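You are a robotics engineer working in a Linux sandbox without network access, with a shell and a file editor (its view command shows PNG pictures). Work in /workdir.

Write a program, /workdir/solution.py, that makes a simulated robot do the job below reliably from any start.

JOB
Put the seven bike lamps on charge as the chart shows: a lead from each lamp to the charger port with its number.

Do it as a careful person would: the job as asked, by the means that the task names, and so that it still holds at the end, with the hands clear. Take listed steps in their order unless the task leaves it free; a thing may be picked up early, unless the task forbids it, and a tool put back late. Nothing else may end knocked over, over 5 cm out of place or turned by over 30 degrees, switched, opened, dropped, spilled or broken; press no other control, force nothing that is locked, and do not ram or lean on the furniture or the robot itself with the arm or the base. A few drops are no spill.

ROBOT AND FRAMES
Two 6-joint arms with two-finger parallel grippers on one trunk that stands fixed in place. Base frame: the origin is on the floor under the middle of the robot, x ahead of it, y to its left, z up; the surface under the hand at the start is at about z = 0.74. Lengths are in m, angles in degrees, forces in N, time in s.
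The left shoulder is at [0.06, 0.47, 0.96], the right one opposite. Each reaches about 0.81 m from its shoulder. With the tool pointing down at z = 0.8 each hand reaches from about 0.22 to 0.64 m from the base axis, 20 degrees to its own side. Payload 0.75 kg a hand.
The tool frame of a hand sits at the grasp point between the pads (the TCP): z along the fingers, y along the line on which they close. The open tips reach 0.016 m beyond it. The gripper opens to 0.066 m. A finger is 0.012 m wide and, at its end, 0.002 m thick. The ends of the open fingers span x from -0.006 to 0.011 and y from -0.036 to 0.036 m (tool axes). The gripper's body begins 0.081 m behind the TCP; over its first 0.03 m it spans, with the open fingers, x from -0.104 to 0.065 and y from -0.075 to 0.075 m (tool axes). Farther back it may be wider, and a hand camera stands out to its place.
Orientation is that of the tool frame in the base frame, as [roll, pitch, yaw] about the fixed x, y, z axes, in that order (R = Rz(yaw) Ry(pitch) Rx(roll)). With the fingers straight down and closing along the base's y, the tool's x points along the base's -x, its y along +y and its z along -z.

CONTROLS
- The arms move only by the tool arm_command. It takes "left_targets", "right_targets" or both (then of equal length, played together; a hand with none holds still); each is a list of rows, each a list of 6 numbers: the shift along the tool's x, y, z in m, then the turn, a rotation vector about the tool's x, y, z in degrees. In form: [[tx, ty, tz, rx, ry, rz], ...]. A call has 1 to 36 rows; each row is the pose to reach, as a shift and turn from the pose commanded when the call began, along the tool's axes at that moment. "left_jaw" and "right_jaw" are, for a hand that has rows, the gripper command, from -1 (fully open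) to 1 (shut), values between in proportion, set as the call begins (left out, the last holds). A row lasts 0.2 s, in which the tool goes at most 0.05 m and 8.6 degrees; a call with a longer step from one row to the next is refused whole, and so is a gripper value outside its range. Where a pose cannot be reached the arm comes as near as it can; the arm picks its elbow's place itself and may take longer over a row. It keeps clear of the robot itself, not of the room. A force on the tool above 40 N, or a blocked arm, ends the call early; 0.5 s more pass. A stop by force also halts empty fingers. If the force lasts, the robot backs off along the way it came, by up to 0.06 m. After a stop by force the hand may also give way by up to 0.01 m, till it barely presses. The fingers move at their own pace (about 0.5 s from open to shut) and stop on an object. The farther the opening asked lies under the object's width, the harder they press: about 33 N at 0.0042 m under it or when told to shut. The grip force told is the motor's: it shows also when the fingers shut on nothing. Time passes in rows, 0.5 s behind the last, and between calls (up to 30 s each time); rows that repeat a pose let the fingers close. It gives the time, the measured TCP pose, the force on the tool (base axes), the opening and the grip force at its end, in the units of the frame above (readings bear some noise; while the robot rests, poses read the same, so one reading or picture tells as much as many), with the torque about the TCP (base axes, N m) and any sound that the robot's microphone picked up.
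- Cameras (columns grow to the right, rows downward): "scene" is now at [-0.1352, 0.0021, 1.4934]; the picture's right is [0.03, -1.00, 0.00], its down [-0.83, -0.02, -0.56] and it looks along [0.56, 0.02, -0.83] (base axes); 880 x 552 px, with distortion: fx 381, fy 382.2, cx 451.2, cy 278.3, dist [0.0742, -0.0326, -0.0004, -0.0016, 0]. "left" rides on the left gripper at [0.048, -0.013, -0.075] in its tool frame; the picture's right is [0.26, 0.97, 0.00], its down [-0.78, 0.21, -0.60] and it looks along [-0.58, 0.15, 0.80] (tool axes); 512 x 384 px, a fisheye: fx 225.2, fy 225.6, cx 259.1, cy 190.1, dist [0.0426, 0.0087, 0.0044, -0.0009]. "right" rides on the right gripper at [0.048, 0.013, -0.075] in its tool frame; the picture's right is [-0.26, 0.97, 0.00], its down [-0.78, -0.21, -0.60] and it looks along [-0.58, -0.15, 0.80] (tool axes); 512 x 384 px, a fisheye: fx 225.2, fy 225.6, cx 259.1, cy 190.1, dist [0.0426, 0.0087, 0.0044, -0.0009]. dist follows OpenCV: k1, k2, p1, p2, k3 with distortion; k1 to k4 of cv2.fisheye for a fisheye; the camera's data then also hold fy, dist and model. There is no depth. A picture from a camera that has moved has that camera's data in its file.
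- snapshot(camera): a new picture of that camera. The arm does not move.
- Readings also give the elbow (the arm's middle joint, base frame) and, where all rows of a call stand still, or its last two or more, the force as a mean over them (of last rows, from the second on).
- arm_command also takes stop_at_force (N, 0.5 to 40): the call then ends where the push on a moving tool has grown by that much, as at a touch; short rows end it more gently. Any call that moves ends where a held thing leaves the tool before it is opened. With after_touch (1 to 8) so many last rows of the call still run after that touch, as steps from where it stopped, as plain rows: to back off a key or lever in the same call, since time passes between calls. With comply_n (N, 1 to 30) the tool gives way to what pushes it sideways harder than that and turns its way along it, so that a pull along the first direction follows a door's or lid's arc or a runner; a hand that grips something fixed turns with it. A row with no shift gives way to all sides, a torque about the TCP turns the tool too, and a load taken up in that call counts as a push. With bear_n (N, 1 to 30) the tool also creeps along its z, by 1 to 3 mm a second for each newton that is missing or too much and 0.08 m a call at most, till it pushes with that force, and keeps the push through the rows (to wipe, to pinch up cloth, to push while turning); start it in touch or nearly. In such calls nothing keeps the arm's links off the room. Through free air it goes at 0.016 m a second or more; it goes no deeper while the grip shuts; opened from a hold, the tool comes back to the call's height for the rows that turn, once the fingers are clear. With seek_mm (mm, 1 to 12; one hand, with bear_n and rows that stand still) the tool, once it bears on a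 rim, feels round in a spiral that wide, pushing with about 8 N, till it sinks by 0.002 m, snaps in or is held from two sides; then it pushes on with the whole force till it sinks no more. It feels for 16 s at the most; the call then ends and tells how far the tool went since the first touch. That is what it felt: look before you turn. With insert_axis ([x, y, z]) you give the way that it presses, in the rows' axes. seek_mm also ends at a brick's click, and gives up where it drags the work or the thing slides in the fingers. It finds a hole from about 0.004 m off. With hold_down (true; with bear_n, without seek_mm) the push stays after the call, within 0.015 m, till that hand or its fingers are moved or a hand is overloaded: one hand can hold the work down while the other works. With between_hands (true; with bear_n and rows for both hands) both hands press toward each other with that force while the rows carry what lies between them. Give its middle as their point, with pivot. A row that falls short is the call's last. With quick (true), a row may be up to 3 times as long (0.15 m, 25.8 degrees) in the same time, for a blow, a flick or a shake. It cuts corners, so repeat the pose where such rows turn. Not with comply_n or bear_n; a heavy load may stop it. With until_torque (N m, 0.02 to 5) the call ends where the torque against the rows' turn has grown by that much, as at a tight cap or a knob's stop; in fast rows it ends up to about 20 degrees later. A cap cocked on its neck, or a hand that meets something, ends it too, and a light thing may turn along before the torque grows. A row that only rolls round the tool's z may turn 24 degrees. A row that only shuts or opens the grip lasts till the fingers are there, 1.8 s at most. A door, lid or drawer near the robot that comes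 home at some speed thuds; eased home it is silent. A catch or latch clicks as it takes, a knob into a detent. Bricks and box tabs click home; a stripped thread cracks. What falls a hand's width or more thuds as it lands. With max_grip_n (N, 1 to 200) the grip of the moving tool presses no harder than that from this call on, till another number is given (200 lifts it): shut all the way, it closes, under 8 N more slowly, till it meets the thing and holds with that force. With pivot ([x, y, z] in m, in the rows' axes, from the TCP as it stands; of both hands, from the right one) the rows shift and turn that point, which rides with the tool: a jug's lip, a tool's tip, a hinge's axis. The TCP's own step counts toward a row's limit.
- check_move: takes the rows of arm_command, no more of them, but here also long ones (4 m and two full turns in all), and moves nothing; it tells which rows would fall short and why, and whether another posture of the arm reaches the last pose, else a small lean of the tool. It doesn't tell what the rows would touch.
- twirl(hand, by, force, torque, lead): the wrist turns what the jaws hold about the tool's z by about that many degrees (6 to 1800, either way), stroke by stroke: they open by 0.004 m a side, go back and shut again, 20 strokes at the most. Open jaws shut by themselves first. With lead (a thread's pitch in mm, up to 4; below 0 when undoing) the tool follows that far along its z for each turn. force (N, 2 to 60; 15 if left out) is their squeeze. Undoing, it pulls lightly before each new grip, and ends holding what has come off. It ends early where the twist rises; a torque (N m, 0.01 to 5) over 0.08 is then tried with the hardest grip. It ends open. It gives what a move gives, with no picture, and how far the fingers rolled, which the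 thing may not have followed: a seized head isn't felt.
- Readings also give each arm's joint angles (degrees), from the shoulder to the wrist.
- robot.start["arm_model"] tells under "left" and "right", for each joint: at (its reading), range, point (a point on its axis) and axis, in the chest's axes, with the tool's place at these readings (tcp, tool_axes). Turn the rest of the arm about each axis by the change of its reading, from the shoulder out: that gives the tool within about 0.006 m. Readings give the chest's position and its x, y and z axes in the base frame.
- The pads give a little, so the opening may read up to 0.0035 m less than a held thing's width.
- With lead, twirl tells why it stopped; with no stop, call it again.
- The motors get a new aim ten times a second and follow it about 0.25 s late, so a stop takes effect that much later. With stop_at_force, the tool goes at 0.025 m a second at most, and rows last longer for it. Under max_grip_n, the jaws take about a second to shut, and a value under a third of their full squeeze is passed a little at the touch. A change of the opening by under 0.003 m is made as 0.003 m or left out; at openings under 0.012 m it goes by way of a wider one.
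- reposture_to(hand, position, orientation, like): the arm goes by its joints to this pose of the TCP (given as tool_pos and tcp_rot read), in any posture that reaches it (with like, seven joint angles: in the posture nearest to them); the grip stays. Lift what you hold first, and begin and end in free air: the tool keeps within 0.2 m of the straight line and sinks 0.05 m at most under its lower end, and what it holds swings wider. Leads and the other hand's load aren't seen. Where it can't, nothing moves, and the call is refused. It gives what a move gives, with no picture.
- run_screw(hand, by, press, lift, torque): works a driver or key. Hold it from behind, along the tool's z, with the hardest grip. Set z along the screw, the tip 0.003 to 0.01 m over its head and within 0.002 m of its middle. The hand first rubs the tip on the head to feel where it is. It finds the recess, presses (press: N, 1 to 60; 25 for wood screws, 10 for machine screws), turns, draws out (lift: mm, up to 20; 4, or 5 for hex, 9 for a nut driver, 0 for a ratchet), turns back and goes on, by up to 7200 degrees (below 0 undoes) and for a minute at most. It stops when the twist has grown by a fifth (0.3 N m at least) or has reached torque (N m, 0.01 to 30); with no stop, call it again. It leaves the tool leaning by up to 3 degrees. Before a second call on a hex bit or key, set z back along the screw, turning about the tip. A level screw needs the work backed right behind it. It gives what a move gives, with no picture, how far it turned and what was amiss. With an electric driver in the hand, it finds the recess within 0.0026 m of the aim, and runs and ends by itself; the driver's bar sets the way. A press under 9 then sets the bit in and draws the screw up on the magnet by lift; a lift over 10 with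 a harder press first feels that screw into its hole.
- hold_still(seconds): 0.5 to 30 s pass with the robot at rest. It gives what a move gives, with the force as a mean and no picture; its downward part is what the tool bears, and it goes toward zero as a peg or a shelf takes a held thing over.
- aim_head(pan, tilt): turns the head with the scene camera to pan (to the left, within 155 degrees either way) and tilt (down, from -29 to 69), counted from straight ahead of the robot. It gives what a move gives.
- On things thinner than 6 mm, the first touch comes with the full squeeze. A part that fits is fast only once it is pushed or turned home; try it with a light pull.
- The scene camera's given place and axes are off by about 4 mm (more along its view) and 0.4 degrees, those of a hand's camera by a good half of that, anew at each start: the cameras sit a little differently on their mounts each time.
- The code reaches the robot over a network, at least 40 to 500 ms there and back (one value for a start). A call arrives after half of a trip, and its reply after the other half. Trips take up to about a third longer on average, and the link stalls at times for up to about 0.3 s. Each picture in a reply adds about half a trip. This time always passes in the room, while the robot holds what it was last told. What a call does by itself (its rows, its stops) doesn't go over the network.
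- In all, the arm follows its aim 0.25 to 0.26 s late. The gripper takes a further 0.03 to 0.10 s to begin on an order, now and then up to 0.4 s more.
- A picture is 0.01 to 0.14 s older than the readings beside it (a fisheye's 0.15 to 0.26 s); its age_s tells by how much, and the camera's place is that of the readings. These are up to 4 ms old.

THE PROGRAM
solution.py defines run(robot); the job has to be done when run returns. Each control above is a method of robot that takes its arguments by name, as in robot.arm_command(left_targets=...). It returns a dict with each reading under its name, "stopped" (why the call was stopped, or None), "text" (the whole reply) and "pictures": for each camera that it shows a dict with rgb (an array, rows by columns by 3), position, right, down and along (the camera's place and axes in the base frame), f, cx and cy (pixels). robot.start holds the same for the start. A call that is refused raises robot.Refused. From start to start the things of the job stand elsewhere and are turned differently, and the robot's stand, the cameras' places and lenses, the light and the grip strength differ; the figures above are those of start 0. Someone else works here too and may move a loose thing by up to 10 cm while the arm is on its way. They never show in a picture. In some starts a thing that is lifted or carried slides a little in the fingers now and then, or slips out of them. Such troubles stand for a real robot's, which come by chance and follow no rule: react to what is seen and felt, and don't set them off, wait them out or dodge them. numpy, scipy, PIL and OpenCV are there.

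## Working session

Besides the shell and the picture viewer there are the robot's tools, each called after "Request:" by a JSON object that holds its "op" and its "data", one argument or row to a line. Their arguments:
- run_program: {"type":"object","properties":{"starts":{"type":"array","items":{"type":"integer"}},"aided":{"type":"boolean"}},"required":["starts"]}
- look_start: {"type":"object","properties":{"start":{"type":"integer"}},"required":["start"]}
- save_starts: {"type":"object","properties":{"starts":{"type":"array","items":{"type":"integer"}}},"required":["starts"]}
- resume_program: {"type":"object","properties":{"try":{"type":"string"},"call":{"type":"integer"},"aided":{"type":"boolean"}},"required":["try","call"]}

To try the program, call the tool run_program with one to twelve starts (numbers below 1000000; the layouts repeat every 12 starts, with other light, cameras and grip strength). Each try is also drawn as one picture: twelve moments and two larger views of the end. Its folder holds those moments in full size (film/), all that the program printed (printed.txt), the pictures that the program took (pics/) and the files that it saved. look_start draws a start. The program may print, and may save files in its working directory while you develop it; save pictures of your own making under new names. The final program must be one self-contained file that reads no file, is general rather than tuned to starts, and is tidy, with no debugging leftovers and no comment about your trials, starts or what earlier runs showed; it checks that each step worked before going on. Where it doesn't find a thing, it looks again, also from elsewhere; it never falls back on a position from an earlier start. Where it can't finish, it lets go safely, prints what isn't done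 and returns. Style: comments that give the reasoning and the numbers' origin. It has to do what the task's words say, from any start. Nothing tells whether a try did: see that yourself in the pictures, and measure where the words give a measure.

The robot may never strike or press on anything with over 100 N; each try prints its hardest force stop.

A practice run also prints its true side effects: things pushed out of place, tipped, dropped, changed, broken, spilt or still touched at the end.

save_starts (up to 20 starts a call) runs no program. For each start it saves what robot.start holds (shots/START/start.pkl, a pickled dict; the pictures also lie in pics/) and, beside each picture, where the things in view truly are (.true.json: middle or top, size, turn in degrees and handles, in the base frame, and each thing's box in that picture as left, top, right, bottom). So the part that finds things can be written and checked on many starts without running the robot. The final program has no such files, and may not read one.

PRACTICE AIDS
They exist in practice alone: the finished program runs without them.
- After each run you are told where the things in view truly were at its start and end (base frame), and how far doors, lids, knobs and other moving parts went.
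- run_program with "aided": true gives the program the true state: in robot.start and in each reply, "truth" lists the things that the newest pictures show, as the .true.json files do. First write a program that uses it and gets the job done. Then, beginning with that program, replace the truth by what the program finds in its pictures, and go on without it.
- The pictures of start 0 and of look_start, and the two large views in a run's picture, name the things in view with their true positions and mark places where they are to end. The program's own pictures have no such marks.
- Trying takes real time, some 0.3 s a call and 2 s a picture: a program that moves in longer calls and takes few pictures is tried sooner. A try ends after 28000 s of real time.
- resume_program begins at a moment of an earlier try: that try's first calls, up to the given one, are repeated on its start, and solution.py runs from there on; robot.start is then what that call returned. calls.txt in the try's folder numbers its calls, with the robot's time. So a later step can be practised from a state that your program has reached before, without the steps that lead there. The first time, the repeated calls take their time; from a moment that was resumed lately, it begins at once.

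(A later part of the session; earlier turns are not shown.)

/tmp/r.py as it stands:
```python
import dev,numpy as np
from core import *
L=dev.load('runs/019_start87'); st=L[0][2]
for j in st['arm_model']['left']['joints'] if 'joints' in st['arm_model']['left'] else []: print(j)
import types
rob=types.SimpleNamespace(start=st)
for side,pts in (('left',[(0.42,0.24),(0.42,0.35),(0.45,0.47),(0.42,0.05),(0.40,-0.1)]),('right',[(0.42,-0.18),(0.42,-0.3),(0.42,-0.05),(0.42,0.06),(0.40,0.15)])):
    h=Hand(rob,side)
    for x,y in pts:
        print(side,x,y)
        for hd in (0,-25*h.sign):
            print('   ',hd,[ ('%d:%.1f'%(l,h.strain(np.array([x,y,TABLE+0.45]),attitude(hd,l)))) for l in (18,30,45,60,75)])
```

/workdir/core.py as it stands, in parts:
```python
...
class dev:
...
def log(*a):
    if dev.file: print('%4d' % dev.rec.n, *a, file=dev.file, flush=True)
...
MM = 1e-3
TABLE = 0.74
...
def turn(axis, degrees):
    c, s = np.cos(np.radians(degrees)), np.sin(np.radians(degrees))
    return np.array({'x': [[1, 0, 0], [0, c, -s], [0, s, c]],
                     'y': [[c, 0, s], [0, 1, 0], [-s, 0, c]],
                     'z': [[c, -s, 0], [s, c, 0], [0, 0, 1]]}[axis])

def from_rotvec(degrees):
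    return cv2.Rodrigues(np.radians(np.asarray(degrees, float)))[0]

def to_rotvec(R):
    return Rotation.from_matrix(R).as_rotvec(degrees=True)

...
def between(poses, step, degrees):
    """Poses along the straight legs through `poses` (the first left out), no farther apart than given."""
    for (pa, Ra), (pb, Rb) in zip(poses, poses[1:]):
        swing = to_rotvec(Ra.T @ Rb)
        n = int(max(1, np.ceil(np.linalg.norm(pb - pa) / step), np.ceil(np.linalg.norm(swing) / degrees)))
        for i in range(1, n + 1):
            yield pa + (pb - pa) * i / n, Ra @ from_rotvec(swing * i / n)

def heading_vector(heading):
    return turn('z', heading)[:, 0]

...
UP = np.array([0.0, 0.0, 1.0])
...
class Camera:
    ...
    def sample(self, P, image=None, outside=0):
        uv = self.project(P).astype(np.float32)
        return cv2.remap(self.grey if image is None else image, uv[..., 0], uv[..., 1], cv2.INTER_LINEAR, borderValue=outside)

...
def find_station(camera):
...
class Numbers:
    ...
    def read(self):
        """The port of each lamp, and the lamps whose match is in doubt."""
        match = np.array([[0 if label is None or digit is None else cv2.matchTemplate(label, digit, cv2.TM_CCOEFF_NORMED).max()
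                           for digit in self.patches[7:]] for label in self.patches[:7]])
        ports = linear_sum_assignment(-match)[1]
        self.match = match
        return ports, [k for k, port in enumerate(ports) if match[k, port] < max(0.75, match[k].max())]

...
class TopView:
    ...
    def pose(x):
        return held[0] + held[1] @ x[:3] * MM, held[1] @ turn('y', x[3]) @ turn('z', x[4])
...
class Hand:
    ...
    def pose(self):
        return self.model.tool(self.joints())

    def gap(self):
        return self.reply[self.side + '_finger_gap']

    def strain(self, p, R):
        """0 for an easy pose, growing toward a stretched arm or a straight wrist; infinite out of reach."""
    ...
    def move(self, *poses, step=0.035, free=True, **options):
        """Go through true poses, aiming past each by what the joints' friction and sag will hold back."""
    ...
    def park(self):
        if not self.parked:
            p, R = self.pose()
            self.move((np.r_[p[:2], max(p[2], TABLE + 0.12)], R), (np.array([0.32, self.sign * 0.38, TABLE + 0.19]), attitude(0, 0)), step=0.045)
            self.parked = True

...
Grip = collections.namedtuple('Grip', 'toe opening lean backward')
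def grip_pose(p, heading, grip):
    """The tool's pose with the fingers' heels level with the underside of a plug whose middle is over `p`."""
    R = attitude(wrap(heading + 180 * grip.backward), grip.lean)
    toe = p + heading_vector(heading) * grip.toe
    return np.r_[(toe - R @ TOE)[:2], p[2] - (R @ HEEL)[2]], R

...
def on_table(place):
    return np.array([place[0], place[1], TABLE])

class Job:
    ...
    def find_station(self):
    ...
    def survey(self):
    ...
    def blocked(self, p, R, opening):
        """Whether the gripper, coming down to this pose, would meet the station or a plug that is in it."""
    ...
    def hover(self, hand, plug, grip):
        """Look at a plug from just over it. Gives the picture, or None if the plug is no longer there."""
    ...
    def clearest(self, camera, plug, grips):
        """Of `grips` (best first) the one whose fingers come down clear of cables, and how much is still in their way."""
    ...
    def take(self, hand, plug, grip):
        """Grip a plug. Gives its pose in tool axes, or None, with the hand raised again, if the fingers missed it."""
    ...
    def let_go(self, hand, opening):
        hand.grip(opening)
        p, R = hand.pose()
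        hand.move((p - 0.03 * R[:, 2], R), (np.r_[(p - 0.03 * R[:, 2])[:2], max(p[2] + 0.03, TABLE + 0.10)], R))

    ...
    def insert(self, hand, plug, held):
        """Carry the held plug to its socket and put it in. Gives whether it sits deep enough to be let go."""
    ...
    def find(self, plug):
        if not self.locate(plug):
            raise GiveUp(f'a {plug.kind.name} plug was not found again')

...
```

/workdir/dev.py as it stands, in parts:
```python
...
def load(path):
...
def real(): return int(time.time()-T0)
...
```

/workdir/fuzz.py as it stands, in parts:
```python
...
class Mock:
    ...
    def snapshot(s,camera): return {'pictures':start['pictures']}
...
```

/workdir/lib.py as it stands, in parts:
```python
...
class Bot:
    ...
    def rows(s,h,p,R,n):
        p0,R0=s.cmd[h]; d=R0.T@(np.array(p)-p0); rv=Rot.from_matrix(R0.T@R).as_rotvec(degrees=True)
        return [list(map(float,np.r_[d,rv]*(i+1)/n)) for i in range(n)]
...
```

```bash
cd /workdir && sed -i 's/^import dev,numpy/import dev as D,numpy/; s/L=dev.load/L=D.load/' /tmp/r.py && cp /tmp/r.py r_.py; python r_.py; rm r_.py; cat build.sh devlib.py; head -5 exp5.py
```

```text
left 0.42 0.24
    0 ['18:inf', '30:0.0', '45:0.0', '60:0.0', '75:0.0']
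    -25 ['18:0.1', '30:0.0', '45:0.0', '60:0.0', '75:2.3']
left 0.42 0.35
    0 ['18:0.0', '30:0.0', '45:0.0', '60:0.0', '75:0.0']
    -25 ['18:0.0', '30:0.0', '45:0.0', '60:0.0', '75:1.7']
left 0.45 0.47
    0 ['18:0.0', '30:0.0', '45:0.0', '60:0.0', '75:inf']
    -25 ['18:0.0', '30:0.0', '45:0.0', '60:0.0', '75:0.0']
left 0.42 0.05
    0 ['18:inf', '30:inf', '45:inf', '60:0.3', '75:0.0']
    -25 ['18:inf', '30:inf', '45:0.4', '60:0.0', '75:0.0']
left 0.4 -0.1
    0 ['18:inf', '30:inf', '45:inf', '60:inf', '75:inf']
    -25 ['18:inf', '30:inf', '45:inf', '60:inf', '75:2.4']
right 0.42 -0.18
    0 ['18:inf', '30:0.1', '45:0.0', '60:0.0', '75:0.0']
    25 ['18:inf', '30:0.0', '45:0.0', '60:0.0', '75:0.3']
right 0.42 -0.3
    0 ['18:0.0', '30:0.0', '45:0.0', '60:0.0', '75:0.0']
    25 ['18:0.0', '30:0.0', '45:0.0', '60:0.0', '75:inf']
right 0.42 -0.05
    0 ['18:inf', '30:inf', '45:inf', '60:0.3', '75:0.0']
    25 ['18:inf', '30:inf', '45:0.4', '60:0.0', '75:0.0']
right 0.42 0.06
    0 ['18:inf', '30:inf', '45:inf', '60:inf', '75:inf']
    25 ['18:inf', '30:inf', '45:inf', '60:inf', '75:0.2']
right 0.4 0.15
    0 ['18:inf', '30:inf', '45:inf', '60:inf', '75:inf']
    25 ['18:inf', '30:inf', '45:inf', '60:inf', '75:inf']
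cd /workdir; cat src/[0-9]*.py | sed -e '/^#DEVLIB/{r devlib.py' -e 'd}' > core.py; cp core.py solution.py
import os, pickle, time, sys
np.set_printoptions(precision=1, suppress=True, linewidth=220)
class dev:
    class Stop(BaseException): pass
    T0, rec, file = time.time(), None, None
    real = staticmethod(lambda: int(time.time() - dev.T0))
    @staticmethod
    def start_number():
        try: return int(os.getcwd().split('start')[-1])
        except ValueError: return 0
    @staticmethod
    def begin(robot):
        try: dev.file = open('log.txt', 'w')
        except OSError: return robot
        dev.rec = dev.Recorder(robot); return dev.rec
    class Recorder:
        def __init__(s, robot):
            s.robot, s.n, s.start, s.Refused = robot, 0, robot.start, robot.Refused; s.put(('start', {}, s.start, 0))
        def put(s, e):
            with open('rec%03d.pkl' % (s.n // 80), 'ab') as f: pickle.dump(e, f)
        def __getattr__(s, name):
            def call(**k):
                t = time.time(); s.n += 1
                try: r = getattr(s.robot, name)(**k)
                except s.Refused as x: s.put((name, k, str(x), 0)); raise
                s.put((name, k, r, time.time() - t)); return r
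            return call
def log(*a):
    if dev.file: print('%4d' % dev.rec.n, *a, file=dev.file, flush=True)

class Exp(Job):
    def truth(s, hand, plug, held):
        r = s.robot.snapshot(camera=hand.side)
        p, R = hand.pose(); mid = p + R @ held[0]
```

```bash
cd /workdir && cat > exp6.py <<'E'

HOIST = 0.45
class Exp(Job):
    def easy_way(self, hand, points, R0, R1):
        """Poses through `points`, from attitude R0 to R1, the tool leaning and turning on the way as the arm's reach asks."""
        points = [p for p, _ in between([(p, R0) for p in points], 0.06, 360)]
        swing = to_rotvec(R0.T @ R1)
        changes = np.array(list(itertools.product(range(-45, 46, 15), range(0, 61, 12))))
        jumps = (((changes[:, None] - changes[None]) / [15, 12]) ** 2).sum(2)
        plain = np.abs(changes).sum(1).argmin()
        cost, ways = np.where(np.arange(len(changes)) == plain, 0, np.inf), [[] for _ in changes]
        for k, p in enumerate(points):
            R = R0 @ from_rotvec(swing * (k + 1) / len(points))
            poses = [(p, turn('z', yaw) @ R @ turn('y', -lean)) for yaw, lean in changes]
            before = (cost + 0.3 * jumps).argmin(1)
            cost = (cost + 0.3 * jumps).min(1) + [hand.strain(*pose) for pose in poses] + np.abs(changes).sum(1) / 200
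            ways = [ways[i] + [pose] for i, pose in zip(before, poses)]
        return cost[plain], ways[plain]

    def relocate(s, hand, plug, place, landing, swing):
        kind = plug.kind
        s.find(plug)
        options = []
        for lean in (10, 18, 26, 34):
            grip = Grip(5 * MM, kind.width + 9 * MM, lean, False)
            p, R = grip_pose(on_table(plug.place), plug.place[2], grip)
            if not s.blocked(p, R, grip.opening):
                options.append((hand.strain(p, R) + hand.strain(*grip_pose(on_table(place), place[2], grip)) + ((lean - 22) / 12) ** 2, grip))
        cost, grip = min(options, key=lambda o: o[0], default=(np.inf, None))
        if np.isinf(cost): log('NOREACH'); return
        camera = s.hover(hand, plug, grip)
        if camera is None: return
        grip = s.clearest(camera, plug, [grip._replace(toe=toe * MM, opening=kind.width + more * MM) for toe in (5, 11, -1, 16, -14) for more in (14, 9, 5)])[0]
        if s.take(hand, plug, grip) is None: return
        (p, R), (to, R_to) = hand.pose(), grip_pose(on_table(place), place[2], grip)
        back, face = -heading_vector(plug.place[2]), s.station.origin[0]
        first = p + 0.012 * UP + 0.02 * back
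        top = np.array([min(p[0] - 0.02, face - 0.09), p[1], TABLE + HOIST])
        over = np.array([landing[0] + 0.02, landing[1], TABLE + HOIST])
        mid = np.array([landing[0] - swing, (landing[1] + to[1]) / 2, TABLE + 0.2])
        pts = [first, top, over, over - 0.07 * UP, mid, to + [-0.3 * swing, 0, 0.07], to + 0.02 * UP]
        cost, poses = s.easy_way(hand, pts, R, R_to)
        log('HOIST', kind.name, 'cost %.1f' % cost, 'swing', swing, 'landing', landing * 1000, 'to', place * [1e3, 1e3, 1])
        if np.isinf(cost):
            s.let_go(hand, grip.opening); return
        at = lambda point: [i for i, (q, _) in enumerate(poses) if np.allclose(q, point)][0] + 1
        cuts = [0, at(top), at(over), at(mid), len(poses)]
        poses[0:0] = []
        for n, (a, b) in enumerate(zip(cuts, cuts[1:])):
            if b > a: hand.move(*(([(first, R)] if n == 0 else []) + poses[a:b]), step=0.03)
            if n < 3:
                s.robot.snapshot(camera='scene')
                log('  stage', n, 'gap %.1f' % (hand.gap() * 1000), 't', hand.reply['time'])
        hand.move((to + MM * UP, R_to), step=0.006, free=False)
        s.let_go(hand, kind.width + 8 * MM)
        plug.place, plug.partner.place = place, np.r_[landing, place[2]]
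        plug.dragged = plug.partner.dragged = True
        hand.park()
        s.robot.snapshot(camera='scene')
        s.find(plug.partner)
        log('LANDED', 'P', (plug.place - place) * [1e3, 1e3, 1], 'Q', (plug.partner.place - np.r_[landing, 0]) * [1e3, 1e3, 1])

    def work(s):
        s.find_station(); s.survey()
        left, right = s.hands
        whites, blacks = (sorted((l for l in s.leads if l[0].kind.white == w), key=lambda l: -l[0].place[1]) for w in (True, False))
        face = s.station.origin[0]; swings = [0.0, 0.07, 0.13]
        ops = [(left, whites[0][0], np.array([face - 0.115, 0.51, 0]), np.array([face - 0.115, 0.465]))]
        for hand, lead, end in ((right, blacks[3], 1), (right, whites[1], 1), (left, blacks[0], 0)):
            y = np.mean([p.place[1] for p in lead]); side = 1 - 2 * end
            ops.append((hand, lead[end], np.array([face - 0.115, y + side * 0.022, 0]), np.array([face - 0.115, y - side * 0.022])))
        for k, op in enumerate(ops):
            log('OP', k)
            if dev.real() > 1300: break
            try: s.relocate(*op, swings[(N + k) % 3])
            except GiveUp as e: log('GIVEUP', e)
Job = Exp
E
sh build.sh; cat core.py exp6.py > solution.py; python - <<'E'
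import re
t=open('/workdir/fuzz.py').read(); print(t[:2500])
E
```

```text
"""Kinematic mock robot + random perception, to shake coding errors out of the control flow."""
import sys, time, pickle, importlib.util, collections; sys.path.insert(0,'/workdir')
import numpy as np, dev
from scipy.spatial.transform import Rotation
spec=importlib.util.spec_from_file_location('sol',sys.argv[3] if len(sys.argv)>3 else '/workdir/solution.py'); m=importlib.util.module_from_spec(spec); spec.loader.exec_module(m)
start=pickle.load(open('/workdir/shots/0/start.pkl','rb'))
class Mock:
    Refused=dev.Refused
    def __init__(s,rng,bad):
        s.start=start; s.rng=rng; s.bad=bad; s.r={k:v for k,v in start.items() if k!='pictures'}; s.r['time']=0; s.pose={h:m.read_pose(start,h) for h in ('left','right')}; s.kind=None; s.n=0
    def arm_command(s,**k):
        h='left' if 'left_targets' in k else 'right'; rows=np.array(k[h+'_targets']); assert 1<=len(rows)<=36 and np.isfinite(rows).all()
        prev=np.zeros(6)
        for row in rows:
            assert np.linalg.norm(row[:3]-prev[:3])<=0.05 and np.linalg.norm(m.to_rotvec(m.from_rotvec(prev[3:]).T@m.from_rotvec(row[3:])))<=8.6; prev=row
        p,R=s.pose[h]; p,R=p+R@rows[-1,:3],R@m.from_rotvec(rows[-1,3:]); r=dict(s.r); r.pop('heard',None); r['stopped']=None; s.n+=1
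        if h+'_jaw' in k:
            j=k[h+'_jaw']; assert -1<=j<=1; g=(1-j)/2*0.066
            if g==0: g=s.kind.width-0.0012 if s.rng.random()>s.bad*.5 else s.rng.choice([0,0.0024,s.kind.height-0.0012,0.0105,s.kind.width+0.001,0.025])
            r[h+'_finger_gap']=g
        elif 0<r[h+'_finger_gap']<0.0175 and s.rng.random()<s.bad*.03: r[h+'_finger_gap']=0; r['stopped']='slip'
        if 'bear_n' in k and 'seek_mm' not in k:
            if s.rng.random()>s.bad: p=p+[0.006,-0.0015*(1 if h=='left' else -1),0]
        elif 'seek_mm' in k:
            if s.rng.random()>s.bad*.5: p=p+[0.008,-0.002*(1 if h=='left' else -1),0]; r['stopped']='sank'
            if s.rng.random()>s.bad*1.5: r['heard']='snap'; r['stopped']='sank'
        elif 'stop_at_force' in k: r['stopped']='force'; p,R=s.pose[h]
        elif sys._getframe(4).f_code.co_name=='press' and sys._getframe(4).f_locals['direction'][0]>=0 and len(rows)>8:
            p,R=s.pose[h]; p=p+[0.004,0,0]; r['stopped']='blocked'
            if s.rng.random()>s.bad*1.8: r['heard']='snap'
        r['text']='out of reach row 1' if s.rng.random()<s.bad*.02 else ''
        s.pose[h]=p,R; r[h+'_tool_pos']=p.tolist(); r[h+'_tcp_rot']=Rotation.from_matrix(R).as_euler('xyz',degrees=True).tolis
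```

```bash
cd /workdir && cat > scenes.py <<'E'
import dev as D,glob,pickle,os
out={}
for d in sorted(glob.glob('runs/01[589]_start*')):
    try:
        with open(d+'/rec000.pkl','rb') as f:
            for _ in range(8):
                e=pickle.load(f)
                if e[0]=='snapshot' and 'scene' in e[2]['pictures']: out[d]=e[2]['pictures']['scene']; break
    except Exception as x: pass
pickle.dump(out,open('data/scenes.pkl','wb')); print(len(out))
E
python scenes.py; cat > /tmp/t.py <<'E'
import sys; sys.path.insert(0,'/workdir')
import pickle,numpy as np,cv2
from core import *
S=pickle.load(open('/workdir/data/scenes.pkl','rb')); rows=[]
for k in ['runs/019_start87','runs/019_start82','runs/019_start89','runs/019_start84']:
    cam=Camera(S[k]); Y,X=np.meshgrid(np.arange(0.42,-0.36,-0.0005),np.arange(0.66,0.48,-0.0005))
    rows.append(cam.sample(np.stack([X,Y,np.full_like(X,TABLE+0.066)],-1),cam.rgb))
cv2.imwrite('/tmp/a.png',np.vstack(rows)[...,::-1])
E
python /tmp/t.py
```

```text
36
```

View /tmp/a.png

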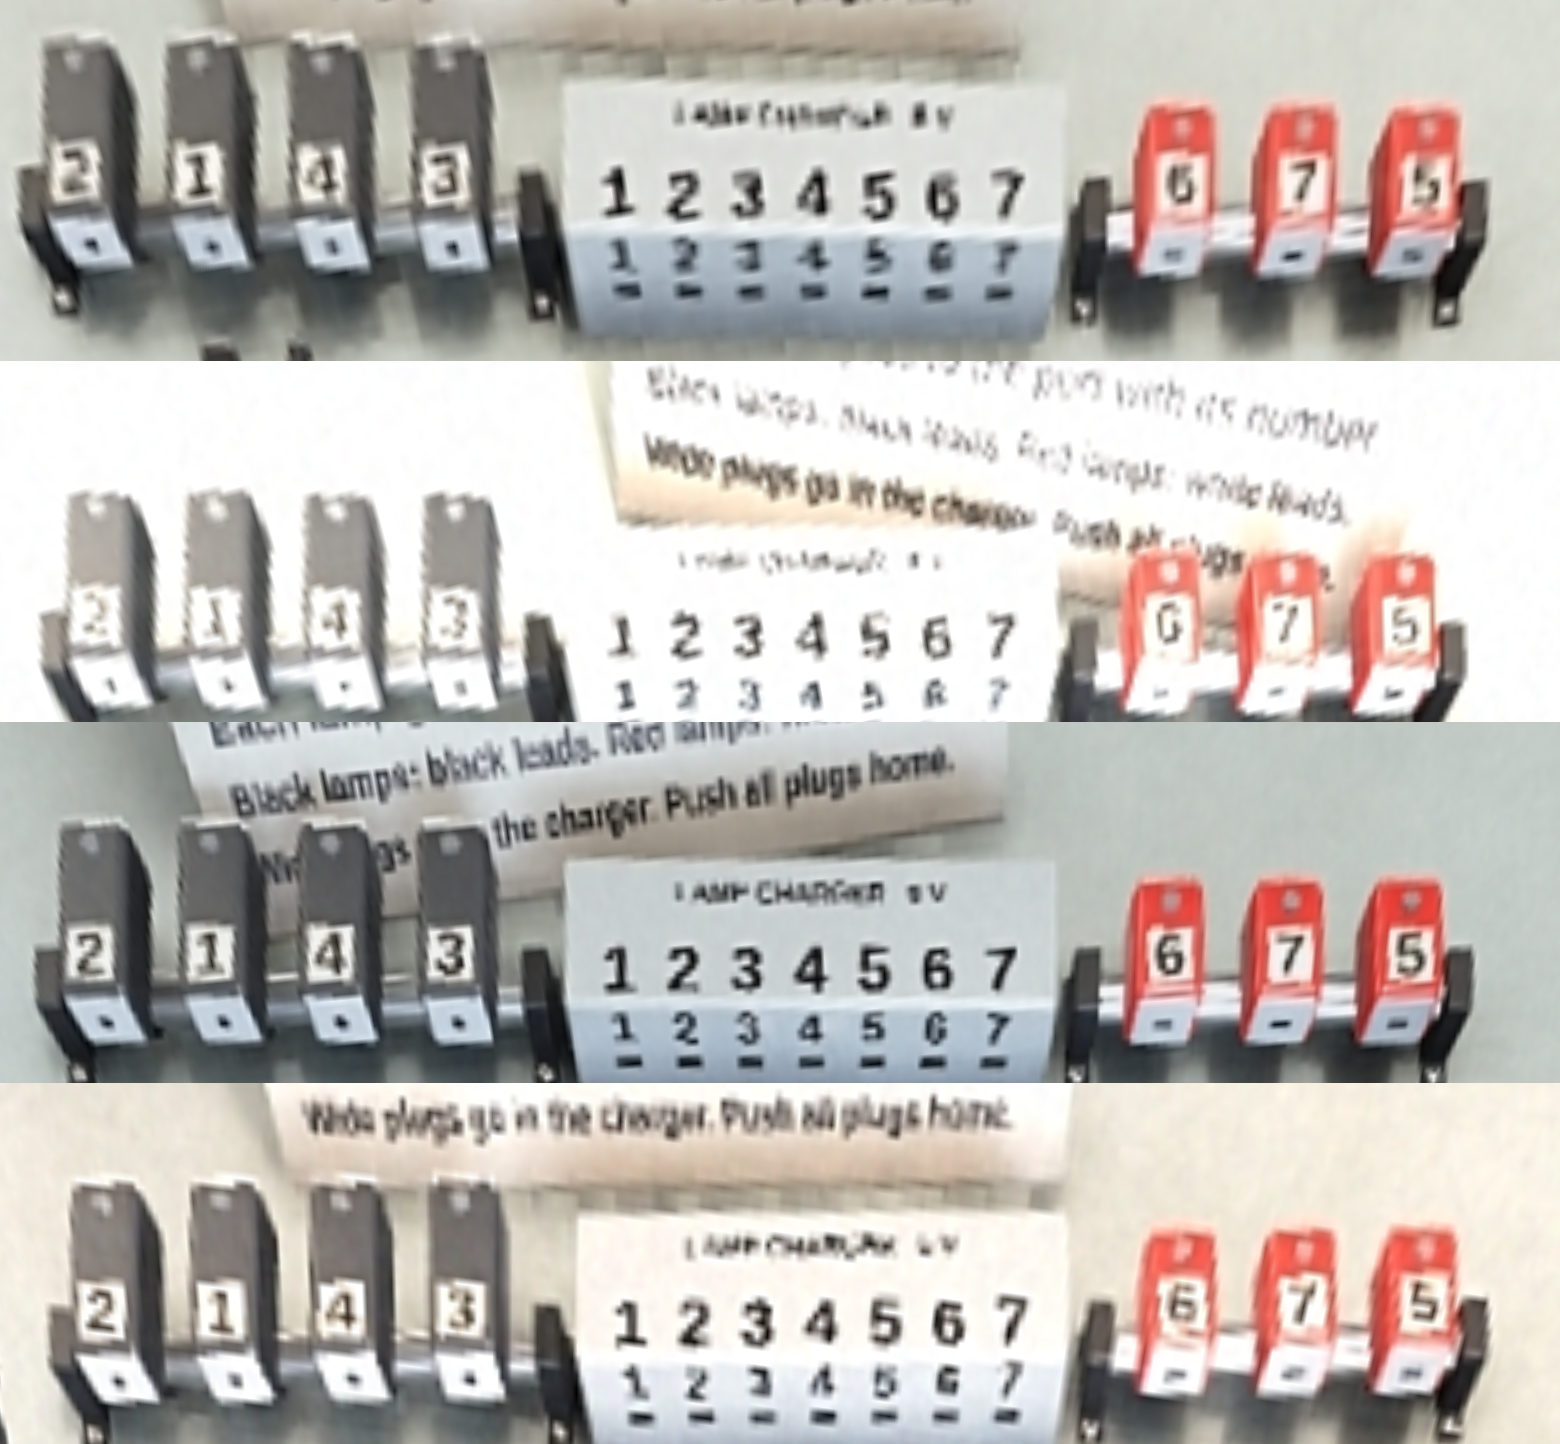

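```bash
cd /workdir; ls; wc -l src/*.py
```

```text
__pycache__
ba.py
blob.py
build.sh
core.py
core018.py
core019.py
data
det.py
dev.py
devlib.py
ds.py
dump.py
ed.py
exp.py
exp2.py
exp3.py
exp4.py
exp5.py
exp6.py
f2.py
f3.py
f4.py
f5.py
feat.py
films.py
fitarm.py
fuzz.py
hv.py
hv2.py
lay.py
lay12.py
lib.py
mont.py
noh.py
pics
plan.py
runs
scenes.py
seq.py
shots
show.py
sm.py
solution.py
src
src_012
src_014
src_015
src_018
src_019
st.py
start0
summ.py
sv.py
t1.py
t10.py
t2.py
t3.py
t4.py
t5.py
t6.py
t7.py
t8.py
t9.py
w1.py
w2.py
  129 src/1_geometry.py
   90 src/2_outlines.py
   90 src/3_station.py
  195 src/4_plugs.py
  112 src/5_model.py
  135 src/6_hand.py
   71 src/7_track.py
  728 src/8_job.py
 1550 total
```

```bash
cd /workdir; cat src/1_geometry.py src/3_station.py
```

```text
import collections
import copy
import functools
import itertools
import re
import types
import numpy as np
import cv2
from scipy.optimize import least_squares, linear_sum_assignment
from scipy.spatial.transform import Rotation

#DEVLIB
N = dev.start_number(); LIMIT = 7200  #DEV
VAR = dict(seek=N % 2 == 1)  #DEV
MM = 1e-3
TABLE = 0.74

# ---------------------------------------------------------------- geometry
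def turn(axis, degrees):
    c, s = np.cos(np.radians(degrees)), np.sin(np.radians(degrees))
    return np.array({'x': [[1, 0, 0], [0, c, -s], [0, s, c]],
                     'y': [[c, 0, s], [0, 1, 0], [-s, 0, c]],
                     'z': [[c, -s, 0], [s, c, 0], [0, 0, 1]]}[axis])

def from_rotvec(degrees):
    return cv2.Rodrigues(np.radians(np.asarray(degrees, float)))[0]

def to_rotvec(R):
    return Rotation.from_matrix(R).as_rotvec(degrees=True)

def attitude(heading, lean):
    return turn('z', heading) @ turn('y', -lean) @ np.diag([-1.0, 1.0, -1.0])

def between(poses, step, degrees):
    """Poses along the straight legs through `poses` (the first left out), no farther apart than given."""
    for (pa, Ra), (pb, Rb) in zip(poses, poses[1:]):
        swing = to_rotvec(Ra.T @ Rb)
        n = int(max(1, np.ceil(np.linalg.norm(pb - pa) / step), np.ceil(np.linalg.norm(swing) / degrees)))
        for i in range(1, n + 1):
            yield pa + (pb - pa) * i / n, Ra @ from_rotvec(swing * i / n)

def heading_vector(heading):
    return turn('z', heading)[:, 0]

def wrap(degrees):
    return (degrees + 180.0) % 360.0 - 180.0

UP = np.array([0.0, 0.0, 1.0])
SHOULDER = {'left': np.array([0.06, 0.47, 0.96]), 'right': np.array([0.06, -0.47, 0.96])}
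UPPER_ARM, CRANK, FOREARM, WRIST = 0.306, 11.31, 0.300, 0.200

def forward(side, q):
    base = turn('z', q[0])
    elbow = SHOULDER[side] + base @ turn('y', q[1] + CRANK)[:, 2] * UPPER_ARM
    fore = base @ turn('y', q[1] + q[2])
    R = fore @ turn('z', q[3]) @ turn('y', q[4]) @ turn('z', q[5])
    return elbow + fore[:, 2] * FOREARM + R[:, 2] * WRIST, R

def inverse(side, p, R):
    w = p - R[:, 2] * WRIST - SHOULDER[side]
    azimuth = np.degrees(np.arctan2(w[1], w[0]))
    e = np.arccos(np.clip((w @ w - UPPER_ARM ** 2 - FOREARM ** 2) / (2 * UPPER_ARM * FOREARM), -1, 1))
    s = np.arctan2(np.hypot(w[0], w[1]), w[2]) - np.arctan2(FOREARM * np.sin(e), UPPER_ARM + FOREARM * np.cos(e))
    e, s = np.degrees(e), np.degrees(s)
    M = (turn('z', azimuth) @ turn('y', s + e)).T @ R
    wrist = np.degrees([np.arctan2(M[1, 2], M[0, 2]), np.arccos(np.clip(M[2, 2], -1, 1)), np.arctan2(M[2, 1], -M[2, 0])])
    return np.r_[azimuth, s - CRANK, e + CRANK, wrist]

class Camera:
    def __init__(self, picture):
        self.rgb = picture['rgb']
        self.grey = self.rgb.astype(np.float32).mean(2)
        self.shade = {False: cv2.GaussianBlur(self.grey, (0, 0), 0.6), True: -cv2.GaussianBlur(self.rgb.min(2).astype(np.float32), (0, 0), 0.6)}
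        self.brightest = np.percentile(-self.shade[True], 99.9)
        self.clear = np.ones_like(self.grey)
        self.p = np.array(picture['position'], float)
        u, _, vt = np.linalg.svd(np.array([picture['right'], picture['down'], picture['along']], float).T)
        self.R = u @ vt
        self.f = np.array([picture['f'], picture['fy']])
        self.c = np.array([picture['cx'], picture['cy']])
        self.k = np.array(picture['dist'], float)
        self.fisheye = picture['model'] == 'fisheye'

    def placed(self, p, R):
        other = copy.copy(self)
        other.p, other.R = p, R
        return other

    def _lens(self, X):
        k = self.k
        if self.fisheye:
            r = np.hypot(X[..., 0], X[..., 1]) + 1e-12
            t = np.arctan2(r, X[..., 2])
            t2 = t * t
            gain = t * (1 + t2 * (k[0] + t2 * (k[1] + t2 * (k[2] + t2 * k[3])))) / r
            return X[..., :2] * gain[..., None] * self.f + self.c
        x, y = X[..., 0] / X[..., 2], X[..., 1] / X[..., 2]
        r2 = np.minimum(x * x + y * y, 2.2)
        gain = 1 + r2 * (k[0] + r2 * (k[1] + r2 * k[4]))
        return np.stack([x * gain + 2 * k[2] * x * y + k[3] * (r2 + 2 * x * x),
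                         y * gain + k[2] * (r2 + 2 * y * y) + 2 * k[3] * x * y], -1) * self.f + self.c

    def project(self, P):
        return self._lens((np.asarray(P, float) - self.p) @ self.R)

    def rays(self, uv):
        uv = np.asarray(uv, float)
        m, k = (uv - self.c) / self.f, self.k
        if self.fisheye:
            d = np.linalg.norm(m, axis=-1) + 1e-12
            t = d
            for _ in range(10):
                t2 = t * t
                t = d / (1 + t2 * (k[0] + t2 * (k[1] + t2 * (k[2] + t2 * k[3]))))
            v = np.concatenate([m * (np.sin(t) / d)[..., None], np.cos(t)[..., None]], -1)
        else:
            v = np.concatenate([m, np.ones_like(m[..., :1])], -1)
            for _ in range(10):
                v[..., :2] += (uv - self._lens(v)) / self.f
        return v @ self.R.T

    def on_plane(self, uv, point, normal):
        v = self.rays(uv)
        return self.p + v * (((point - self.p) @ normal) / (v @ normal))[..., None]

    def sample(self, P, image=None, outside=0):
        uv = self.project(P).astype(np.float32)
        return cv2.remap(self.grey if image is None else image, uv[..., 0], uv[..., 1], cv2.INTER_LINEAR, borderValue=outside)

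# ---------------------------------------------------------------- station
PORT_Z, LAMP_Z = 30 * MM, 52 * MM
PORTS = np.array([[0, (3 - k) * 32 * MM, PORT_Z] for k in range(7)])
LAMPS = np.array([[0, y * MM, LAMP_Z] for y in (360, 300, 240, 180, -180, -240, -300)])
DIGITS = PORTS + np.array([[0, y, z] for y, z in ((.2, 18.7), (.5, 19), (-.5, 19.3), (-.5, 19.2), (.2, 19.6), (.4, 19.1), (-.2, 21.1))]) * MM
MARKS = np.vstack([PORTS, LAMPS, DIGITS])
MARK_SIZE = np.array([[13, 5.5]] * 7 + [[5.5, 5.5]] * 4 + [[9.5, 4]] * 3 + [[10, 14]] * 7) * MM

class Station:
    def __init__(self, x, y, heading):
        self.origin, self.heading = np.array([x, y, TABLE]), heading
        self.R = turn('z', heading)
        self.inward = self.R[:, 0]

    def world(self, local):
        return self.origin + np.asarray(local, float) @ self.R.T

    def local(self, world):
        return (np.asarray(world, float) - self.origin) @ self.R

def dark_marks(camera, station, margin, step=0.5 * MM):
    Y, Z = np.meshgrid(np.arange(-0.33 - margin, 0.39 + margin, step), np.arange(0.016 - margin, 0.070 + margin, step))
    face = camera.sample(station.world(np.stack([np.zeros_like(Y), Y, Z], -1)))
    size = int(10 * MM / step) | 1
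    ground = cv2.morphologyEx(face, cv2.MORPH_CLOSE, np.ones((size, size), np.uint8))
    shade = face / np.maximum(ground, 1)
    count, labels, stats, _ = cv2.connectedComponentsWithStats(((shade < 0.62) & (ground > 35)).astype(np.uint8))
    found = []
    for i in range(1, count):
        x, y, w, h, area = stats[i]
        if not (2 * MM < w * step < 19 * MM and 1.5 * MM < h * step < 21 * MM):
            continue
        box = np.s_[max(y - 5, 0):y + h + 5, max(x - 5, 0):x + w + 5]
        blob = (labels[box] == i).astype(np.uint8)
        rim = cv2.dilate(blob, np.ones((5, 5), np.uint8))
        ring = cv2.dilate(rim, np.ones((3, 3), np.uint8)) > rim
        if np.percentile(face[box][ring], 8) < 0.62 * np.median(ground[box][blob > 0]):
            continue
        weight = rim * np.clip(0.85 - shade[box], 0, 0.5)
        centre = [0, (weight * Y[box]).sum() / weight.sum(), (weight * Z[box]).sum() / weight.sum()]
        found.append(np.r_[camera.project(station.world(centre)), w * step, h * step])
    return np.array(found).reshape(-1, 4)

def find_station(camera):
    X, Y = np.meshgrid(np.arange(0.36, 0.74, 2 * MM), np.arange(-0.55, 0.60, 2 * MM), indexing='ij')
    ground = cv2.morphologyEx(camera.grey, cv2.MORPH_CLOSE, np.ones((5, 5), np.uint8))
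    shade = 1 - camera.grey / np.maximum(ground, 40)
    best = (-1e9,)
    for heading in np.arange(-15, 15.1, 1.0):
        probes = np.vstack([MARKS[:14], MARKS[:14] + [0, 10 * MM, 0], MARKS[:14] - [0, 10 * MM, 0], PORTS - [0, 0, 10 * MM]])
        probes[14:21, 1] += 6 * MM; probes[28:35, 1] -= 6 * MM
        weights = np.r_[np.ones(14), -0.5 * np.ones(28), -np.ones(7)]
        if heading == -15:
            layers = {z: camera.sample(np.stack([X, Y, np.full_like(X, TABLE + z)], -1), shade) for z in set(probes[:, 2])}
        score = np.zeros_like(X)
        for point, weight in zip(probes @ turn('z', heading).T, weights):
            shift = np.float32([[1, 0, -point[1] / (2 * MM)], [0, 1, -point[0] / (2 * MM)]])
            score += weight * cv2.warpAffine(layers[point[2]], shift, X.shape[::-1])
        i = np.unravel_index(score.argmax(), score.shape)
        best = max(best, (score[i], X[i], Y[i], heading))
    smooth = cv2.GaussianBlur(shade, (0, 0), 0.6)
    fit = least_squares(lambda s: 1 - camera.sample(Station(*s).world(MARKS[None, :14]), smooth)[0].astype(float), best[1:],
                        diff_step=None, x_scale=[MM, MM, 0.2], jac=lambda s: np.stack([(
                            camera.sample(Station(*(s - d)).world(MARKS[None, :14]), smooth)[0] - camera.sample(Station(*(s + d)).world(MARKS[None, :14]), smooth)[0]) / (2 * d.sum()) for d in np.diag([MM, MM, 0.2])], 1).astype(float))
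    return Station(*fit.x), best[0]

class Numbers:
    """Keeps the sharpest view of each lamp's label and each port's digit, and matches them."""
    def __init__(self, station):
        v, u = np.mgrid[23:-24:-1, 18:-19:-1] * 0.5 * MM
        labels = [lamp + np.stack([21 * MM + 1.37 * v, 1.37 * u, 14 * MM + 0 * u], -1) for lamp in LAMPS]
        digits = [port + np.stack([0 * u, u, 19.3 * MM + v], -1)[6:-6, 6:-6] for port in PORTS]
        self.grids = [station.world(grid) for grid in labels + digits]
        self.patches, self.sharpness = [None] * 14, np.zeros(14)

    def see(self, camera):
        for k, grid in enumerate(self.grids):
            a, b, c = camera.project(grid[[15, 16, 15], [12, 12, 13]])
            sharpness = np.linalg.svd([b - a, c - a])[1][1]
            if sharpness > self.sharpness[k] and camera.sample(grid[4:-4, 5:-5], camera.clear).min() > 0.5:
                self.patches[k], self.sharpness[k] = cv2.GaussianBlur(camera.sample(grid), (0, 0), 1.0), sharpness

    def read(self):
        """The port of each lamp, and the lamps whose match is in doubt."""
        match = np.array([[0 if label is None or digit is None else cv2.matchTemplate(label, digit, cv2.TM_CCOEFF_NORMED).max()
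                           for digit in self.patches[7:]] for label in self.patches[:7]])
        ports = linear_sum_assignment(-match)[1]
        self.match = match
        return ports, [k for k, port in enumerate(ports) if match[k, port] < max(0.75, match[k].max())]
```

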